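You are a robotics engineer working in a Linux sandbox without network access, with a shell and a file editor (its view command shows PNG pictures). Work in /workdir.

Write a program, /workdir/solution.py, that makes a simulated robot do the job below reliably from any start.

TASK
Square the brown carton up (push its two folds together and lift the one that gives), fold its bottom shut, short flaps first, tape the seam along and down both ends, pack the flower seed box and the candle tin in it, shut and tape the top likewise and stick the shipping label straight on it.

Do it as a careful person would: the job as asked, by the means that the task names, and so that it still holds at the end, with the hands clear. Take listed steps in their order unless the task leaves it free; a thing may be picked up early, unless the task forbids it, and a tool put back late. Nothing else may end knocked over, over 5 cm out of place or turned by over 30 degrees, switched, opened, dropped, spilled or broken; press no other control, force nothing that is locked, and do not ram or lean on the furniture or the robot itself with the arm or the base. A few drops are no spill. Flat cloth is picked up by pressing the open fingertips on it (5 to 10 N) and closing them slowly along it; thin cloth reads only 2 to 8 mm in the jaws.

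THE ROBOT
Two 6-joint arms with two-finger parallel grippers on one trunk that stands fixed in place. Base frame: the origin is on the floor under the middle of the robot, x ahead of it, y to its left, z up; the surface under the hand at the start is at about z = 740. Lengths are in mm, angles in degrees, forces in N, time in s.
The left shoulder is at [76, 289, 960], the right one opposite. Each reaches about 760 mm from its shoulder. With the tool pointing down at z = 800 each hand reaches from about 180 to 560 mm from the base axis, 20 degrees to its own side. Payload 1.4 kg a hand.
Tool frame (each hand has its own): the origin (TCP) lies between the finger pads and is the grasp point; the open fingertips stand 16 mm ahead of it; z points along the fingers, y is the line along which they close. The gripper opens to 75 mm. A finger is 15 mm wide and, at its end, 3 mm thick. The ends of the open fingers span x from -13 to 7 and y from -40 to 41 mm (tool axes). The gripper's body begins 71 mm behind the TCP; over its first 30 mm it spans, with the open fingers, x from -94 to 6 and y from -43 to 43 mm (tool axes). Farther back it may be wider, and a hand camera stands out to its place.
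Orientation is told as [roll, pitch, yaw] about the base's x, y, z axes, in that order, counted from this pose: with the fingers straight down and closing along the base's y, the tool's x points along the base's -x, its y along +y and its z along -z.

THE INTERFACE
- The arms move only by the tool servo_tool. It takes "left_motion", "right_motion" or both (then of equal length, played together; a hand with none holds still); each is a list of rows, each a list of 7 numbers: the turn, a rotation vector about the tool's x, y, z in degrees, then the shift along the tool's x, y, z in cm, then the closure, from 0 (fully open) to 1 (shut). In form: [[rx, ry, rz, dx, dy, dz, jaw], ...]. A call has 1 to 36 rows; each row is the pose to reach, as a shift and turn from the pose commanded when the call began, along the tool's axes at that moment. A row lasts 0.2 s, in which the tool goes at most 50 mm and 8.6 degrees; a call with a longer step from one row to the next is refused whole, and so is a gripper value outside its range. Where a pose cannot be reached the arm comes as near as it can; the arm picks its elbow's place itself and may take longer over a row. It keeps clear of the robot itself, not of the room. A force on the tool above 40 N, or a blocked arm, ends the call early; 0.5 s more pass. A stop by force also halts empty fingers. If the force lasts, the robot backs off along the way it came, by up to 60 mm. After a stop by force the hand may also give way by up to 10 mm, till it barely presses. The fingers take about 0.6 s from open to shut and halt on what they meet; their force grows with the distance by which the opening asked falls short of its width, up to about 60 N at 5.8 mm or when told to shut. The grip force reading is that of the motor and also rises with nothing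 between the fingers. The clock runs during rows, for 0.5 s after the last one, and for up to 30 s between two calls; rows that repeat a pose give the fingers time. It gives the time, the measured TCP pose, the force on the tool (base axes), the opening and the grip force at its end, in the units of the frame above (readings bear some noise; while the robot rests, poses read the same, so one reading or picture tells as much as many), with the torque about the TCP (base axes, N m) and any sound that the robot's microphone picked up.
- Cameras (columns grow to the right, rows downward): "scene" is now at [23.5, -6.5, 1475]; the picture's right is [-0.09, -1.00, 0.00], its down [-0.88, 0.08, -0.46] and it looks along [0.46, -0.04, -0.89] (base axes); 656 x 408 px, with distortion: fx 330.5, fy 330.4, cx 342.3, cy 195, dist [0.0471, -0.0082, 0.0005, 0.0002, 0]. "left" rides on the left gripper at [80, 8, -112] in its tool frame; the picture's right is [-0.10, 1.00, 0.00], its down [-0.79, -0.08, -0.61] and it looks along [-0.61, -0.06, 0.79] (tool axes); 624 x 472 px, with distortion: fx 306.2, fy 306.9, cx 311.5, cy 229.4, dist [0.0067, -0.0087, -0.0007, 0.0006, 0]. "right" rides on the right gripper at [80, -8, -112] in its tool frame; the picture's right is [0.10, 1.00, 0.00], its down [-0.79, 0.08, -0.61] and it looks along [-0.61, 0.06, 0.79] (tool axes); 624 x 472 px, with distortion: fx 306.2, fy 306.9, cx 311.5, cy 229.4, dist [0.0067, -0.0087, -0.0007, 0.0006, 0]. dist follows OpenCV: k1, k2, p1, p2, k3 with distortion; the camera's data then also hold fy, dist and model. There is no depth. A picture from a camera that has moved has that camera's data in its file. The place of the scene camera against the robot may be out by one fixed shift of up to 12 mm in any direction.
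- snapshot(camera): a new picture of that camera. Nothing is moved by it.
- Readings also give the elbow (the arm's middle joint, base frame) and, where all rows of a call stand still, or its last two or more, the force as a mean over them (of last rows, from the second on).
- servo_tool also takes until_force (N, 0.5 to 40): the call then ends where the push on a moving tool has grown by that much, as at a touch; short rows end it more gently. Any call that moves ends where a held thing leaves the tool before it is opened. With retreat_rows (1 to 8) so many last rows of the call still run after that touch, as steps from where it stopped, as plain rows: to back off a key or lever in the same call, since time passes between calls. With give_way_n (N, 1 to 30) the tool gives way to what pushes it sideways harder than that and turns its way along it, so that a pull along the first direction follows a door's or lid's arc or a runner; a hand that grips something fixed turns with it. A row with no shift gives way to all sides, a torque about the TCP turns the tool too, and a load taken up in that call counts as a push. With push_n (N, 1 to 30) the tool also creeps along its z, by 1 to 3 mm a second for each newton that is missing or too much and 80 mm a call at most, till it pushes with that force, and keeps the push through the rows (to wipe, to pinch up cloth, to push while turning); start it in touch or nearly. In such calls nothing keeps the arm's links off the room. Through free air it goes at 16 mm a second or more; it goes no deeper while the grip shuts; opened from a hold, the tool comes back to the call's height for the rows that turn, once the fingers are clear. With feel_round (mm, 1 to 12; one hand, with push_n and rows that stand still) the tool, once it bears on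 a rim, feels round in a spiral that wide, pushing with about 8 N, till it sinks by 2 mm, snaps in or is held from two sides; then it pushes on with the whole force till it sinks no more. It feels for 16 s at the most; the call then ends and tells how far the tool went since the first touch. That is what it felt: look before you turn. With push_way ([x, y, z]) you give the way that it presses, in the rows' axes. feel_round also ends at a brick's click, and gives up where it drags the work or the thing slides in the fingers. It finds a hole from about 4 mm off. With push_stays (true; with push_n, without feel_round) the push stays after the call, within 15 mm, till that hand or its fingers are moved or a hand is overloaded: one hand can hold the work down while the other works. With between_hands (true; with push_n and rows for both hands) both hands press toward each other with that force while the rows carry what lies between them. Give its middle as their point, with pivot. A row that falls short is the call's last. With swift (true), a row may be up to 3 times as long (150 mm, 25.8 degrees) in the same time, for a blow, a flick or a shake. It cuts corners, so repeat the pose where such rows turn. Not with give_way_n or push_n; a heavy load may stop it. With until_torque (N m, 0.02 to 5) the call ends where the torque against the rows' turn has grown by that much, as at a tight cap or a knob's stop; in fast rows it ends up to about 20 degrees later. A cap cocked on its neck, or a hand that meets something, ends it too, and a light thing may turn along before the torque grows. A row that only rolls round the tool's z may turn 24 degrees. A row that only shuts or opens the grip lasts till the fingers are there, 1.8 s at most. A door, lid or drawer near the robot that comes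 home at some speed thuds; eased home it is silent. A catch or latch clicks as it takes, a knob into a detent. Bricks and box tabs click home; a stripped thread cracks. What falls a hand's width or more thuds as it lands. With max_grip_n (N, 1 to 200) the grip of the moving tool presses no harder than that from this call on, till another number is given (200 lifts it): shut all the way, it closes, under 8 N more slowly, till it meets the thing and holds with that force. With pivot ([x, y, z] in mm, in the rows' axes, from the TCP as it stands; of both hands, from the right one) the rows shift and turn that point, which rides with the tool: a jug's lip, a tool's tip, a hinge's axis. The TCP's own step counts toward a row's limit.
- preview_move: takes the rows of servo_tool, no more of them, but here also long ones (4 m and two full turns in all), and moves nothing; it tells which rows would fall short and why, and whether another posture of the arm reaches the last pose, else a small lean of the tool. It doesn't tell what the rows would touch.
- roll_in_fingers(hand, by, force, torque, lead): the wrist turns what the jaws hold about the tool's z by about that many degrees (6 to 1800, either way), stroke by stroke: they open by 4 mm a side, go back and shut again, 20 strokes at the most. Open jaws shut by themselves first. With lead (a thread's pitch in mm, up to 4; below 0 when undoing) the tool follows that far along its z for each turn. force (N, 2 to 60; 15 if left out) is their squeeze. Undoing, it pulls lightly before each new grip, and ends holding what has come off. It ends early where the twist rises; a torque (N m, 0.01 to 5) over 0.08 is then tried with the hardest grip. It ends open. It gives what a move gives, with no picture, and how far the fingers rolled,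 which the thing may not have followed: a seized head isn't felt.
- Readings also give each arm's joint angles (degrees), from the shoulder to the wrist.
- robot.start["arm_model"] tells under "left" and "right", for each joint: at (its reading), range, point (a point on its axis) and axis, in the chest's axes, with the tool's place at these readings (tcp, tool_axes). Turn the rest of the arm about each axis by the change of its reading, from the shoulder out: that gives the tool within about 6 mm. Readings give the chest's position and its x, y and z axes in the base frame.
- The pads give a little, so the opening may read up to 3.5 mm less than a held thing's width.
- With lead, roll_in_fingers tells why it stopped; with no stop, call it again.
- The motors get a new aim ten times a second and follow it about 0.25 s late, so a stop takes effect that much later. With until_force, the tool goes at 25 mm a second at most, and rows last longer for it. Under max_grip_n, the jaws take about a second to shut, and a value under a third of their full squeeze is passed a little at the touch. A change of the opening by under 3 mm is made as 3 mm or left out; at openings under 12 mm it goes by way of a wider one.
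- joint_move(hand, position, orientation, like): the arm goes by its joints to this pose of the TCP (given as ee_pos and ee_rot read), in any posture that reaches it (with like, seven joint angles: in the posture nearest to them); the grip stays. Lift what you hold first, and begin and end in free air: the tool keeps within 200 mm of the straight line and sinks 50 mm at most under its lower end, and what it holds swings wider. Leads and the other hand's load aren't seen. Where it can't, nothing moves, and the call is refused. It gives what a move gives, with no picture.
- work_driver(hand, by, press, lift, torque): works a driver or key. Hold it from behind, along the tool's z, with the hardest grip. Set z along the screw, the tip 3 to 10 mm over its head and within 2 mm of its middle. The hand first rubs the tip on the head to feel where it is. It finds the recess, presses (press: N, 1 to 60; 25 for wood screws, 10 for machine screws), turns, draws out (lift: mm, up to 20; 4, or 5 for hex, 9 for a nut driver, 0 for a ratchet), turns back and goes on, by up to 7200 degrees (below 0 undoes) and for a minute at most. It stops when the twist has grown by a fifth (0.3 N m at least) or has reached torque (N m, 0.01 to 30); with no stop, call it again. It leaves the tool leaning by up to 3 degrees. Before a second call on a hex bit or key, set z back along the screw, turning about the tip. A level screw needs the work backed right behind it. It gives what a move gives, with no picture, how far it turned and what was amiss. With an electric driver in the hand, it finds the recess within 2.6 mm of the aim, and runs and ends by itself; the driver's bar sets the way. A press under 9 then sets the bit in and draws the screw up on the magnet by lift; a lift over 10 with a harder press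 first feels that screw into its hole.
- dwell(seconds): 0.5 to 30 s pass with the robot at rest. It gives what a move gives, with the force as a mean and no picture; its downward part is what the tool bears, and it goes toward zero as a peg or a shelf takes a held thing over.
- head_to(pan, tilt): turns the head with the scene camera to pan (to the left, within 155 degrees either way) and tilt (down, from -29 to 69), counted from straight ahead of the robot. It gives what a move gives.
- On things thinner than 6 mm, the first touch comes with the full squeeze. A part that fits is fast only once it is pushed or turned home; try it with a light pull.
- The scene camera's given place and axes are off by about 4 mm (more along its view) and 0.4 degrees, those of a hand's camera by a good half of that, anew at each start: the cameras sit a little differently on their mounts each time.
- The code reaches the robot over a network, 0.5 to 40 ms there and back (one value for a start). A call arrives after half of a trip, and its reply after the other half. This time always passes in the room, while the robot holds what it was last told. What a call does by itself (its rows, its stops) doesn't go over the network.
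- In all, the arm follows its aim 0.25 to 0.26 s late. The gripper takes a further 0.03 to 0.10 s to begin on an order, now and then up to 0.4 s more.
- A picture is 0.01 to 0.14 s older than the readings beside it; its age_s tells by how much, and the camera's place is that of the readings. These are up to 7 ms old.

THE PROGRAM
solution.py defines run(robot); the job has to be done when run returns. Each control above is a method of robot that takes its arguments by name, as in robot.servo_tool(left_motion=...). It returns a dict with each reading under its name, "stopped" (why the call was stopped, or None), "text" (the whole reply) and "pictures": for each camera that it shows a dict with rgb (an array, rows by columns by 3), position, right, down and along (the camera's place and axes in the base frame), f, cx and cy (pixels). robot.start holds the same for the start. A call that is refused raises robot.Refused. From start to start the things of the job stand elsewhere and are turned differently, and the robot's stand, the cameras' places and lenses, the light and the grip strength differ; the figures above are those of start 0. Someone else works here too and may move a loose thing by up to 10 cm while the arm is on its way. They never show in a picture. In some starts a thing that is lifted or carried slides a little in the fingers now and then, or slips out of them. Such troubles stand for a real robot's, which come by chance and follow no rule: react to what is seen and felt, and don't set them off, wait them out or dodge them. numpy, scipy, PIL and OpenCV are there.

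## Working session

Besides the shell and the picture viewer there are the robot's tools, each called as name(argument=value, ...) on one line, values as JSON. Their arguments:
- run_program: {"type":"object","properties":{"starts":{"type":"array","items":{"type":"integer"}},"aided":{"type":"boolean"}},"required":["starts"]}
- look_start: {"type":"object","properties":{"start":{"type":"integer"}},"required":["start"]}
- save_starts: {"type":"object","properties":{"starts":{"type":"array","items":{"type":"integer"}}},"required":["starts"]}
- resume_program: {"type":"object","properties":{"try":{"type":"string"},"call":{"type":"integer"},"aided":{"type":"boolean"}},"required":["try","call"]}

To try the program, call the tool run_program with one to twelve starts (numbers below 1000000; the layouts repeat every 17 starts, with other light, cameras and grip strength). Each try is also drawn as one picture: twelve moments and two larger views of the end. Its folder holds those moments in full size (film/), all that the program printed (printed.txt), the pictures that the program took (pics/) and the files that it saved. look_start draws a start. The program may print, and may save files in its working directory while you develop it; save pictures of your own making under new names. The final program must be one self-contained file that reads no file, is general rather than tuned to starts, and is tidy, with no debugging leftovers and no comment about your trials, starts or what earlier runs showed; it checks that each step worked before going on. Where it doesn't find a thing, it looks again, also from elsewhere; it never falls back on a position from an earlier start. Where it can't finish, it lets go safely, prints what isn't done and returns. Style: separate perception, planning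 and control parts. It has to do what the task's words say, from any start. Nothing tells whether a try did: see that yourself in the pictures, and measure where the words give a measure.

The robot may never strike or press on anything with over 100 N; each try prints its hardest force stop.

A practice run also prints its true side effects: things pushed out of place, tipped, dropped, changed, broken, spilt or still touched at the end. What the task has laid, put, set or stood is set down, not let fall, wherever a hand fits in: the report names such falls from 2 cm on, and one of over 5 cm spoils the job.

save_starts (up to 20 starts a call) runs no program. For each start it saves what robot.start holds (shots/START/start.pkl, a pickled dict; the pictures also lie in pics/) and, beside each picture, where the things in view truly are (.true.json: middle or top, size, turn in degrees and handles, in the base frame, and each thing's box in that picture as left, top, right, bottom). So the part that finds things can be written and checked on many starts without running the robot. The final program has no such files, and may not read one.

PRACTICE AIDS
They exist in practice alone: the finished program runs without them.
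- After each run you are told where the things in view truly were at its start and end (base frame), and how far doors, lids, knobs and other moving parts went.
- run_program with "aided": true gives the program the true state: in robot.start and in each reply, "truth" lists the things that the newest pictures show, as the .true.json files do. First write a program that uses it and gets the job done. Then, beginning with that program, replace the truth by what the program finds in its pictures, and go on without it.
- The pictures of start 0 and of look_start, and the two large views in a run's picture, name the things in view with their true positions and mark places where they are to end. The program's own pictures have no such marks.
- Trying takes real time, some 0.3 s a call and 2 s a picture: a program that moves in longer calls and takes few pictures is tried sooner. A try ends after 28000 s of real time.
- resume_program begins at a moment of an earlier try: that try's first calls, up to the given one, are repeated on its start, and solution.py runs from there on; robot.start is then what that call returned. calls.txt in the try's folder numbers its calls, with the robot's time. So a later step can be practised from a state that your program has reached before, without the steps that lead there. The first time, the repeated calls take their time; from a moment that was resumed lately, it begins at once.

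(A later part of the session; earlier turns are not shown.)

```bash
cd /workdir; ls dev runs | head -80; ls runs/023_start15/pics
```

```text
dev:
b.sh
base.py
base_old.py
cam.py
ctl.py
ctl0.py
dbg.py
exp1.py
exp10.py
exp11.py
exp12.py
exp13.py
exp2.py
exp3.py
exp4.py
exp5.py
exp6.py
exp7.py
exp8.py
exp9.py
exp9b.py
kin.py
kin_old.py
model.py
per.py
show.py

runs:
002_start1
003_start0
004_start0
005_start0
005_start17
005_start34
006_start0
007_start0
007_start1
007_start10
007_start14
007_start15
007_start3
007_start5
007_start6
007_start9
008_start15
009_start15
010_start15
011_start15
012_start15
013_start15
014_start15
015_start15
016_start15
017_start15
018_start15
019_start15
020_start15
021_start15
022_start15
023_start15
000_left.json
000_left.png
000_right.json
000_right.png
000_scene.json
000_scene.png
008_right.json
008_right.png
011_scene.json
011_scene.png
012_right.json
012_right.png
014_scene.json
014_scene.png
015_right.json
015_right.png
017_scene.json
017_scene.png
018_right.json
018_right.png
020_left.json
020_left.png
023_left.json
023_left.png
```

```bash
cd /workdir/dev; cat kin.py ctl.py dbg.py exp13.py b.sh
```

```text
import math
import numpy as np
import cv2
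from scipy.optimize import least_squares
from scipy.spatial.transform import Rotation

TABLE = 740.0
HANDS = ("left", "right")
R0 = np.diag([-1.0, 1.0, -1.0])


def vec(*a):
    return np.array(a, float)


def unit(v):
    v = np.asarray(v, float)
    return v / np.linalg.norm(v)


def rotv(v):
    """Rotation matrix of a rotation vector in degrees."""
    return cv2.Rodrigues(np.radians(np.asarray(v, float)))[0]


def logr(R):
    """Rotation vector in degrees of a rotation matrix."""
    return np.degrees(Rotation.from_matrix(R).as_rotvec())


def rx(a):
    return rotv([a, 0, 0])


def ry(a):
    return rotv([0, a, 0])


def rz(a):
    return rotv([0, 0, a])


def pose(p, R):
    T = np.eye(4)
    T[:3, :3] = R
    T[:3, 3] = p
    return T


def inv(T):
    return pose(-T[:3, :3].T @ T[:3, 3], T[:3, :3].T)


def from_rpy(r):
    return rz(r[2]) @ ry(r[1]) @ rx(r[0]) @ R0


def to_rpy(R):
    return Rotation.from_matrix(R @ R0).as_euler('xyz', degrees=True)


def aim(z, x_hint):
    """Tool axes with the fingers along z and the camera side toward x_hint."""
    z = unit(z)
    x = unit(np.asarray(x_hint, float) - z * np.dot(x_hint, z))
    return np.column_stack([x, np.cross(z, x), z])


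def blend(A, B, s):
    R = A[:3, :3] @ rotv(s * logr(A[:3, :3].T @ B[:3, :3]))
    return pose(A[:3, 3] + s * (B[:3, 3] - A[:3, 3]), R)


class ArmModel:
    """Forward and closed-form inverse kinematics of one arm, in the base frame."""
    USED = [0, 1, 3, 4, 5, 6]
    HOME = vec(0, 0, 90, 0, 90, 0)

    def __init__(self, model, chest):
        at = np.array(model['at'], float)[self.USED]
        self.lo, self.hi = np.array(model['range'], float)[self.USED].T
        T = np.eye(4)
        points, axes = [], []
        for i, d in zip(self.USED, self.HOME - at):
            p, a = np.array(model['point'][i]) + chest, unit(model['axis'][i])
            points.append(T[:3, :3] @ p + T[:3, 3])
            axes.append(np.round(T[:3, :3] @ a))
            T = T @ pose(p - rotv(a * d) @ p, rotv(a * d))
        tcp = T[:3, :3] @ (np.array(model['tcp']) + chest) + T[:3, 3]
        self.sign = vec(axes[0][2], 1, 1, 1, axes[4][2], axes[5][0])
        self.foot = vec(points[0][0], points[0][1], points[1][2])
        self.shoulder = points[1][0] - points[0][0]
        self.upper = points[2][2] - points[1][2]
        fore = points[3] - points[2]
        self.fore, self.crank = math.hypot(fore[0], fore[2]), math.atan2(fore[2], fore[0])
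        self.link = points[4][0] - points[3][0]
        self.tip = vec(points[5][2] - tcp[2], 0, tcp[0] - points[4][0])

    def chain(self, q):
        """Tool poses and the shoulder, elbow, wrist and hand joints for joint angles (..., 6)."""
        a1, a2, a3, a4, a5, a6 = np.moveaxis(np.radians(np.asarray(q, float) - self.HOME) * self.sign, -1, 0)
        zero = np.zeros_like(a1)
        out = np.stack([np.cos(a1), np.sin(a1), zero], -1)
        side = np.stack([-np.sin(a1), np.cos(a1), zero], -1)

        def dip(a):
            return out * np.cos(a)[..., None] - vec(0, 0, 1) * np.sin(a)[..., None]

        shoulder = self.foot + self.shoulder * out
        elbow = shoulder + self.upper * dip(a2 - np.pi / 2)
        wrist = elbow + self.fore * dip(a2 + a3 - self.crank)
        ahead, under = dip(a2 + a3 + a4), dip(a2 + a3 + a4 + np.pi / 2)
        hand = wrist + self.link * ahead
        z = ahead * np.cos(a5)[..., None] + side * np.sin(a5)[..., None]
        x = under * np.cos(a6)[..., None] + np.cross(z, under) * np.sin(a6)[..., None]
        T = np.zeros(np.shape(a1) + (4, 4))
        T[..., :3, :] = np.stack([x, np.cross(z, x), z, hand + self.tip[0] * x + self.tip[2] * z], -1)
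        T[..., 3, 3] = 1
        return T, np.stack([shoulder, elbow, wrist, hand], -2)

    def fk(self, q):
        return self.chain(q)[0]

    def ik(self, T):
        """Joint angles for tool poses (..., 4, 4); an arm too short shows as an elbow angle below range."""
        T = np.asarray(T, float)
        x, z = T[..., :3, 0], T[..., :3, 2]
        hand = T[..., :3, 3] - self.tip[0] * x - self.tip[2] * z - self.foot
        a1 = np.arctan2(hand[..., 1], hand[..., 0])
        c, s = np.cos(a1), np.sin(a1)
        a5 = np.arcsin(np.clip(z[..., 1] * c - z[..., 0] * s, -1, 1))
        pitch = np.arctan2(-z[..., 2], z[..., 0] * c + z[..., 1] * s)
        r = np.hypot(hand[..., 0], hand[..., 1]) - self.shoulder - self.link * np.cos(pitch)
        h = hand[..., 2] + self.link * np.sin(pitch)
        cos = (r * r + h * h - self.upper ** 2 - self.fore ** 2) / (2 * self.upper * self.fore)
        bend = np.arccos(np.clip(cos, -1, 1)) - np.maximum(cos - 1, 0)
        a2 = np.arctan2(r, h) - np.arctan2(self.fore * np.sin(bend), self.upper + self.fore * np.cos(bend))
        a3 = bend - np.pi / 2 + self.crank
        under = np.stack([-np.sin(pitch) * c, -np.sin(pitch) * s, -np.cos(pitch)], -1)
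        a6 = np.arctan2((x * np.cross(z, under)).sum(-1), (x * under).sum(-1))
        return np.degrees(np.stack([a1, a2, a3, pitch - a2 - a3, a5, a6], -1)) * self.sign + self.HOME

    def torques(self, q, force, at=(0, 0, 0)):
        """Joint torques (N m) that make a point of the tool push with this force."""
        T = self.fk(q + np.vstack([np.zeros(6), 0.01 * np.eye(6)]))
        p = T[:, :3, 3] + T[:, :3, :3] @ np.asarray(at, float)
        return (p[1:] - p[0]) @ np.asarray(force, float) / (10 * math.radians(1))

    def margin(self, q):
        return np.minimum(q - self.lo, self.hi - q).min(-1)
HANDS = ('left', 'right')
OPENING = 75.0


def line(A, B, step=40.0, turn=7.0, rows=0):
    """Poses from A (left out) to B, one for each row."""
    n = max(1, rows, math.ceil(np.linalg.norm(B[:3, 3] - A[:3, 3]) / step),
            math.ceil(np.linalg.norm(logr(A[:3, :3].T @ B[:3, :3])) / turn))
    return [blend(A, B, (i + 1) / n) for i in range(n)]


class Arm:
    """State of one arm: what was commanded, what is read, and the calibration between them."""
    FRICTION = vec(0.2, 0.6, 0.6, 0.35, 0.35, 0.4)
    STIFFNESS = np.radians(vec(80, 80, 80, 10, 10, 10))

    def __init__(self, name, start):
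        self.name = name
        self.model = ArmModel(start['arm_model'][name], np.array(start['chest position']))
        self.offset = np.zeros(6)
        self.trim = np.zeros(6)
        self.lead = np.zeros(6)
        self.push = np.zeros(3)
        self.update(start)
        self.command = self.reading
        self.goal = self.pose
        self.gap = self.width

    def update(self, reply):
        def get(key):
            return np.array(reply[f'{self.name}_{key}'], float)
        self.reading = pose(get('ee_pos'), from_rpy(get('ee_rot')))
        self.force, self.torque = get('force'), get('wrist_torque')
        self.width, self.grip = float(get('grip_width')), float(get('grip_force'))

    @property
    def q(self):
        return self.model.ik(self.reading) + self.offset

    @property
    def pose(self):
        return self.model.fk(self.q)

    def room(self, poses):
        """Degrees left to the nearest joint limit at these true poses."""
        return self.model.margin(self.model.ik(np.array(poses)) - self.offset)

    def commands(self, path, push):
        """What to command so that the tool truly follows the path, against its friction and a growing push."""
        before = self.model.ik(self.goal)
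        out = []
        for q, force in zip(self.model.ik(np.array(path)), np.linspace(self.push, push, len(path) + 1)[1:]):
            self.lead = np.clip(self.lead + 3 * (q - before), -self.FRICTION, self.FRICTION)
            before = q
            out.append(q - self.offset + self.lead + self.trim + self.model.torques(q, force, (0, 0, 14)) / self.STIFFNESS)
        self.goal, self.push = path[-1], np.array(push, float)
        return list(self.model.fk(np.clip(out, self.model.lo + 1, self.model.hi - 1)))


class Rig:
    """Moves both arms along paths of true poses."""

    def __init__(self, robot):
        self.robot = robot
        self.arm = {h: Arm(h, robot.start) for h in HANDS}
        self.left, self.right = self.arm['left'], self.arm['right']
        self.reply = robot.start

    def take(self, reply):
        self.reply = reply
        for arm in self.arm.values():
            arm.update(reply)

    def send(self, commands, gaps, **options):
        """Plays commanded poses; returns why it stopped, or None."""
        n = len(next(iter(commands.values())))
        before = {h: self.arm[h].command for h in commands}
        rows = []
        for i in range(n):
            parts = max(len(line(before[h], c[i], 49, 8.4)) for h, c in commands.items())
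            for k in range(parts):
                rows.append({h: (blend(before[h], c[i], (k + 1) / parts), gaps[h][i]) for h, c in commands.items()})
            before = {h: c[i] for h, c in commands.items()}
        for i in range(0, len(rows), 36):
            motions = {}
            for h in commands:
                arm = self.arm[h]
                back = inv(arm.command)
                motions[h + '_motion'] = []
                for row in rows[i:i + 36]:
                    arm.command, arm.gap = row[h]
                    D = back @ arm.command
                    closure = min(1.0, max(0.0, 1 - arm.gap / OPENING))
                    motions[h + '_motion'].append([float(x) for x in (*logr(D[:3, :3]), *D[:3, 3] / 10, closure)])
            self.take(self.robot.servo_tool(**motions, **options))
            if self.reply['stopped']:
                print('STOP', self.reply['stopped'])
                for h in commands:
                    arm = self.arm[h]
                    arm.command, arm.goal, arm.lead = arm.reading, arm.pose, np.zeros(6)
                return self.reply['stopped']
        return None

    def play(self, paths, gaps=None, push=None, **options):
        """Follows one true pose a row with each hand."""
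        n = max(len(p) for p in paths.values())
        commands, opening = {}, {}
        for h, path in paths.items():
            arm = self.arm[h]
            path = list(path) + [path[-1]] * (n - len(path))
            if arm.room(path).min() < 1:
                print('UNREACHABLE', h, arm.model.ik(path[int(arm.room(path).argmin())]) - arm.offset)
            commands[h] = arm.commands(path, (push or {}).get(h, arm.push))
            opening[h] = np.broadcast_to((gaps or {}).get(h, arm.gap), n)
        return self.send(commands, opening, **options)

    def move(self, step=40.0, turn=7.0, gaps=None, options=None, push=None, rows=0, **goals):
        """Straight lines through the given poses."""
        paths = {}
        for h, stops in goals.items():
            before, paths[h] = self.arm[h].goal, []
            for T in stops if isinstance(stops, list) else [stops]:
                paths[h] += line(before, T, step, turn, rows)
                before = T
        return self.play(paths, gaps, push, **(options or {}))

    def settle(self, *hands, within=1.5, tries=3):
        """In free air, trims the commands till the hands are at their goals."""
        for _ in range(tries):
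            commands = {}
            for h in hands:
                arm = self.arm[h]
                if np.linalg.norm(arm.pose[:3, 3] - arm.goal[:3, 3]) < within:
                    continue
                error = arm.model.ik(arm.goal) - arm.q
                error[np.abs(error) < 0.1] = 0
                lead = np.where(error != 0, np.sign(error) * arm.FRICTION, arm.lead)
                q = arm.model.ik(arm.command) + error + 0.6 * (lead - arm.lead)
                arm.lead = lead
                commands[h] = [arm.model.fk(np.clip(q, arm.model.lo + 1, arm.model.hi - 1))]
            if not commands:
                break
            self.send(commands, {h: [self.arm[h].gap] for h in commands})

    def jaws(self, options=None, rows=4, **gaps):
        return self.send({h: [self.arm[h].command] * rows for h in gaps},
                         {h: [g] * rows for h, g in gaps.items()}, **(options or {}))
import pickle, os
np.set_printoptions(precision=1, suppress=True, linewidth=200)
OFF0 = dict(left=vec(-0.45, 0.3, 0.7, -0.95, -2.0, -2.05), right=vec(-2.1, 0.15, 0.3, 1.0, -2.0, 4.25))


OFFS = {0: OFF0, 15: dict(left=vec(-1.3, 0.3, 0.2, 0.2, -1.7, -1.7), right=vec(-2, 0.8, 0, -0.7, -3.7, 0.1))}


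def tip(frame, p, z, x):
    R = aim(z, x)
    return frame @ pose(np.asarray(p, float) - R @ vec(1.5, 0, 15), R)


def sc(a):
    return math.sin(math.radians(a)), math.cos(math.radians(a))


def P(x, y, z, r=0, p=0, w=0):
    return pose([x, y, z], from_rpy([r, p, w]))


def rep(g, *hands, tag=''):
    for h in hands or HANDS:
        a = g.arm[h]
        T = a.pose
        print(f"{tag} t={g.reply['time_s']:.0f}", h[0], T[:3, 3], 'err', T[:3, 3] - a.goal[:3, 3], logr(T[:3, :3] @ a.goal[:3, :3].T), 'F', a.force, 'w', a.width)


SHOW = {'brown carton'}


def brief(truth):
    out = []
    for t in truth or []:
        n = t['name']
        if 'now' in t:
            w = n.split()[2:]
            k = ''.join(x[0] for x in w[:2]).upper().replace('W', 'w')
            if k == 'Bw': k, t = 'Lw', dict(now=180 - t['now'])
            if k == 'Rw': k = 'Lw'
            if abs(t['now']) > 1.5 and not any(o.startswith(k + '=') for o in out): out.append(k + f"={t['now']:.0f}")
        elif n in SHOW:
            out.append(f"{n.split()[-1]} {[int(x) for x in t['centre']]} y{t.get('yaw'):.0f} t{t.get('tilt')};")
    return ' '.join(sorted(out))


def snap(g, cam='scene', tag=''):
    r = g.robot.snapshot(camera=cam)
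    if 'truth' in r and cam == 'scene':
        print('  [' + tag + ']', brief(r['truth']))
    return r


STATES = []


def look(h, target, d, az, el, roll=0):
    s, c = sc(el); sa, ca = sc(az)
    along = -vec(c * ca, c * sa, s)
    right = vec(sa, -ca, 0)
    Rc = np.column_stack([right, np.cross(along, right), along]) @ rz(roll)
    m = 1 if h == 'right' else -1
    Uu, _, Vt = np.linalg.svd(np.column_stack([unit([0.1 * m, 1, 0]), unit([-0.79, 0.08 * m, -0.61]), unit([-0.61, 0.06 * m, 0.79])]))
    return pose(np.asarray(target) - d * along, Rc) @ inv(pose([80, -8 * m, -112], Uu @ Vt))


def joints(g, h, T):
    a = g.arm[h]
    q0, q1 = a.model.ik(a.goal), a.model.ik(T)
    return list(a.model.fk(np.linspace(q0, q1, int(np.abs(q1 - q0).max() / 5) + 2)[1:]))


def devrig(robot, lay=0):
    start = robot.start
    if 'arm_model' not in start:
        start['arm_model'] = MODEL
    g = Rig(robot)
    for h in HANDS:
        g.arm[h].model = ArmModel(MODEL[h], vec(0.1, 0, 960.1))
        g.arm[h].offset = OFFS[lay][h]
        g.arm[h].goal = g.arm[h].pose
    if start['time_s'] > 0.5:
        STATES.extend(s for s in pickle.load(open(RESUME + '/states.pkl', 'rb')) if s[0] <= start['time_s'] + 0.01)
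        for h, d in STATES[-1][1].items(): g.arm[h].__dict__.update(d)
    send = g.send
    def logged(*a, **k):
        r = send(*a, **k)
        STATES.append((g.reply['time_s'], {h: {k: np.copy(getattr(a, k)) if k != 'gap' else a.gap for k in ('command', 'goal', 'gap', 'lead', 'push', 'trim')} for h, a in g.arm.items()}))
        pickle.dump(STATES, open('states.pkl', 'wb'))
        return r
    g.send = logged
    return g
SHOW = {'green tape gun'}
Z = vec(0, 0, 1)
G0 = flat_pose(460, -531, -11)
s_, c_ = sc(35)
GRIP = pose([-52, -16.5, 22], aim((s_, 0, -c_), (-1, 0, 0)))
ROLLER = vec(141, -51, 28)
def gun(p, beta, head=0):
    R = rz(head) @ ry(beta) @ rx(90)
    return pose(np.asarray(p, float) - R @ ROLLER, R) @ GRIP
def run(robot):
    g = devrig(robot, 15)
    robot.head_to(pan=-25, tilt=55)
    T = G0 @ GRIP
    g.move(right=[shift(0, 0, 150) @ T, shift(0, 0, 45) @ T], gaps=dict(right=45), left=P(300, 250, 950)); g.settle('right')
    g.move(right=T, step=15); g.settle('right'); rep(g, 'right'); snap(g, 'right')
    g.jaws(right=0, rows=6); rep(g, 'right'); print(g.right.grip); snap(g); snap(g, 'right')
    g.move(right=shift(0, 0, 100) @ T, step=15); rep(g, 'right'); print(g.right.torque); snap(g); snap(g, 'right')
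    g.move(right=gun((500, -200, 900), 55), step=25, turn=5); rep(g, 'right'); print(g.right.torque); snap(g); snap(g, 'right')
    for T in VIEWS:
        g.play(dict(left=joints(g, 'left', T))); snap(g, 'left')
VIEWS = [look('left', (490, -200, 860), 250, 105, 18, 0), look('left', (520, -200, 870), 210, 100, 15, 0)]
#!/bin/bash
# b.sh exp.py [resume-run-folder]
cd /workdir/dev; (cat kin.py model.py cam.py per.py ctl.py dbg.py "$1"; echo "RESUME = '/workdir/runs/$2'") > ../solution.py; python3 -m py_compile ../solution.py
```

```bash
cd /workdir; cat dev/show.py dev/base.py; python3 dev/show.py tmp/a.png 2 1.3 runs/023_start15/pics/020_left.png runs/023_start15/pics/023_left.png runs/023_start15/pics/018_right.png runs/023_start15/pics/017_scene.png
```

```text
#!/usr/bin/env python3
"""show.py out cols scale files... ; hand pictures are turned upright; file:x0,y0,x1,y1 crops"""
import sys, cv2, numpy as np, os
out, cols, sc = sys.argv[1], int(sys.argv[2]), float(sys.argv[3])
ims = []
for f in sys.argv[4:]:
    crop = None
    if ':' in f:
        f, c = f.split(':'); crop = list(map(int, c.split(',')))
    im = cv2.imread(f)
    if ('_left' in f or '_right' in f) and not os.environ.get('RAW'): im = im[::-1, ::-1].copy()
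    if crop: im = im[crop[1]:crop[3], crop[0]:crop[2]]
    im = cv2.resize(im, None, fx=sc, fy=sc, interpolation=cv2.INTER_CUBIC if sc > 1 else cv2.INTER_AREA)
    cv2.putText(im, os.path.basename(f)[:-4], (3, 14), 0, 0.5, (0, 255, 255), 1)
    ims.append(im)
h = max(i.shape[0] for i in ims); w = max(i.shape[1] for i in ims)
ims = [cv2.copyMakeBorder(i, 0, h - i.shape[0], 0, w - i.shape[1], 0) for i in ims]
while len(ims) % cols: ims.append(np.zeros_like(ims[0]))
cv2.imwrite(out, np.vstack([np.hstack(ims[i:i + cols]) for i in range(0, len(ims), cols)]))
import pickle, json, glob, sys, os
for f in ('kin','model','cam','per'): exec(open(f'/workdir/dev/{f}.py').read())
np.set_printoptions(precision=2,suppress=True,linewidth=170)
M={h:ArmModel(MODEL[h],vec(0.1,0,960.1)) for h in ('left','right')}
def loadpic(f):
    d=json.load(open(f[:-4]+'.json')); d['rgb']=cv2.imread(f)[:,:,::-1]; return d
def sheet(ims,cols,out,sc=1):
    ims=[cv2.resize(i,None,fx=sc,fy=sc,interpolation=cv2.INTER_AREA if sc<1 else cv2.INTER_CUBIC) for i in ims]
    h = max(i.shape[0] for i in ims); w = max(i.shape[1] for i in ims)
    ims = [cv2.copyMakeBorder(i, 0, h - i.shape[0], 0, w - i.shape[1], 0) for i in ims]
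    while len(ims) % cols: ims.append(np.zeros_like(ims[0]))
    cv2.imwrite(out, np.vstack([np.hstack(ims[i:i + cols]) for i in range(0, len(ims), cols)])[:,:,::-1])
def plot(series,title='',w=400,h=280,line=False,equal=False):
    im=np.full((h,w,3),255,np.uint8)
    X=np.concatenate([np.ravel(s[0]) for s in series]);Y=np.concatenate([np.ravel(s[1]) for s in series])
    x0,x1,y0,y1=X.min(),X.max()+1e-9,Y.min(),Y.max()+1e-9
    if equal:
        k=max((x1-x0)/(w-50),(y1-y0)/(h-40)); x1=x0+k*(w-50); y1=y0+k*(h-40)
    f=lambda x,y:(int(40+(x-x0)/(x1-x0)*(w-50)),int(h-20-(y-y0)/(y1-y0)*(h-40)))
    cv2.line(im,f(x0,0),f(x1,0),(200,200,200));cv2.line(im,f(0,y0),f(0,y1),(200,200,200))
    cols=[(220,0,0),(0,150,0),(0,0,220),(200,120,0),(150,0,150),(0,150,150),(0,0,0)]
    for i,(x,y) in enumerate(series):
        p=[f(a,b) for a,b in zip(x,y)]
        for a in p: cv2.circle(im,a,2,cols[i%7],-1)
        if line: cv2.polylines(im,[np.array(p)],False,cols[i%7])
    for t,p in ((f'{y1:.3g}',(0,22)),(f'{y0:.3g}',(0,h-22)),(f'{x0:.3g}',(35,h-5)),(f'{x1:.3g}',(w-45,h-5)),(title,(w//3,12))): cv2.putText(im,t,p,0,.4,(0,0,0))
    return im
def topdown(v,z=745,x=(100,900),y=(-850,500),k=2.0,grid=True):
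    Y,X=np.meshgrid(np.arange(y[1],y[0],-k),np.arange(x[1],x[0],-k))
    p=v.project(np.stack([X,Y,0*X+z],-1)).astype(np.float32)
    im=cv2.remap(v.rgb,p[...,0],p[...,1],cv2.INTER_CUBIC)
    if grid:
        for a in range(int(np.ceil(x[0]/100))*100,int(x[1]),100):
            for b in range(int(np.ceil(y[0]/100))*100,int(y[1]),100): cv2.circle(im,(int((y[1]-b)/k),int((x[1]-a)/k)),1,(255,0,0) if b==0 or a==400 else (255,255,255),-1)
    return im
```

View /workdir/tmp/a.png

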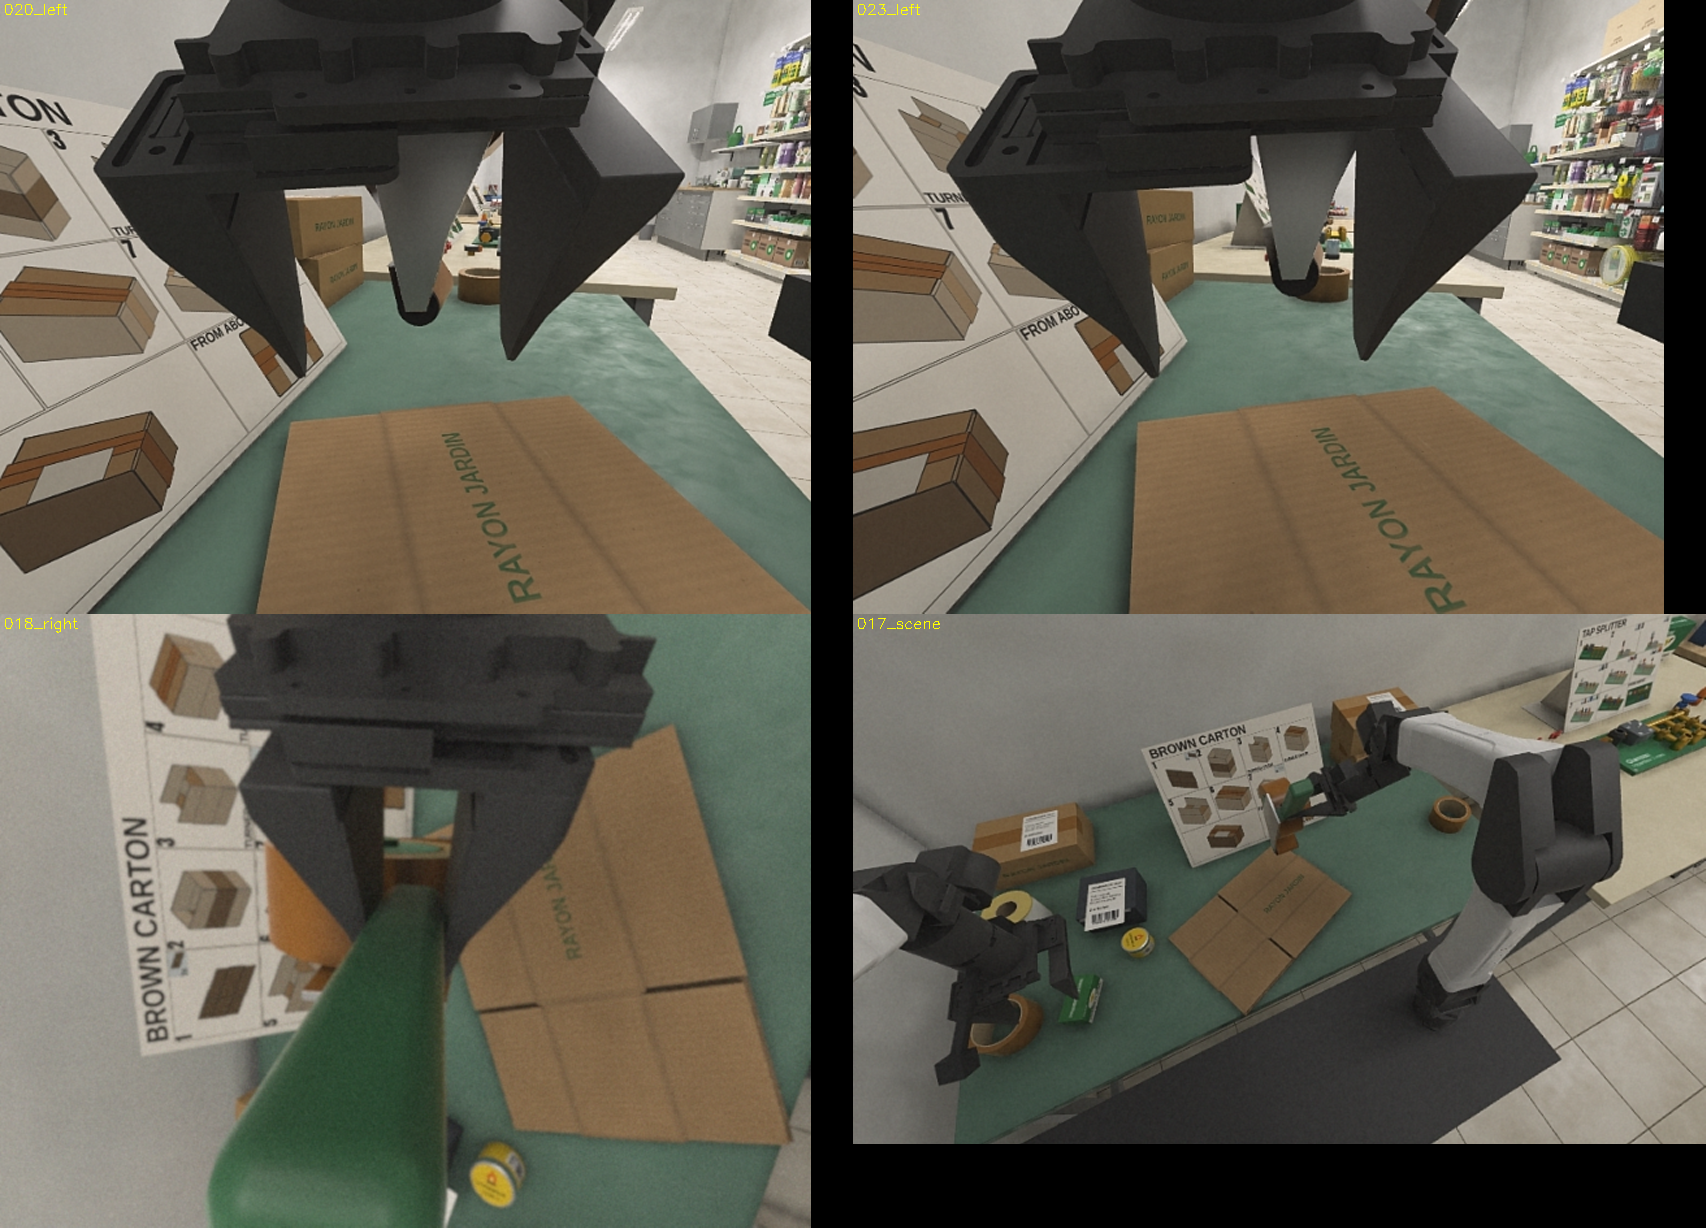

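```bash
cd /workdir; python3 dev/show.py tmp/a.png 3 4 runs/023_start15/pics/020_left.png:260,120,400,270 runs/023_start15/pics/023_left.png:270,100,410,250 runs/023_start15/pics/017_scene.png:280,90,420,240 runs/023_start15/pics/014_scene.png:380,110,520,260 runs/023_start15/pics/011_scene.png:380,110,520,260; cat runs/023_start15/calls.txt; cat runs/023_start15/printed.txt; ls runs/023_start15/film
```

```text
1 1.4 s head_to
2 5.2 s servo_tool
3 5.9 s servo_tool
4 6.6 s servo_tool
5 7.8 s servo_tool
6 8.5 s servo_tool
7 8.6 s snapshot
8 10.7 s servo_tool
9 10.8 s snapshot
10 10.8 s snapshot
11 12.8 s servo_tool
12 12.8 s snapshot
13 12.8 s snapshot
14 17.4 s servo_tool
15 17.4 s snapshot
16 17.5 s snapshot
17 20.2 s servo_tool
18 20.2 s snapshot
19 22.8 s servo_tool
20 22.8 s snapshot
 t=8 r [ 406.  -538.2  761.8] err [ 0.2 -0.9 -0.2] [-0.2  0.3  0.1] F [-1.   0.7  0.8] w 44.9
 t=11 r [ 407.  -539.3  762.3] err [ 1.2 -2.   0.3] [-0.6  0.   0.1] F [-1.6  1.3 -0.9] w 21.8
55.2
  [] Lw=2 gun [461, -531, 769] y-12 t0;
 t=13 r [ 387.9 -527.6  842.5] err [-17.9   9.6 -19.5] [ 2.1  5.1 -0.3] F [ 0.  -0.9 -4.5] w 21.8
[-0.   0.3 -0. ]
  [] Lw=2 gun [439, -518, 843] y-12 t5;
 t=17 r [ 415.8 -197.5 1054.1] err [ -1.8  -3.5 -23.7] [-2.9  5.2 -1.7] F [ 1.7 -0.8 -3.1] w 21.8
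[-0.   0.2 -0. ]
  [] Lw=2 gun [448, -199, 1025] y-6 t87;
00_0s.png
01_5s.png
02_5s.png
03_11s.png
04_11s.png
05_11s.png
06_13s.png
07_13s.png
08_17s.png
09_23s.png
10_23s.png
11_23s.png
```

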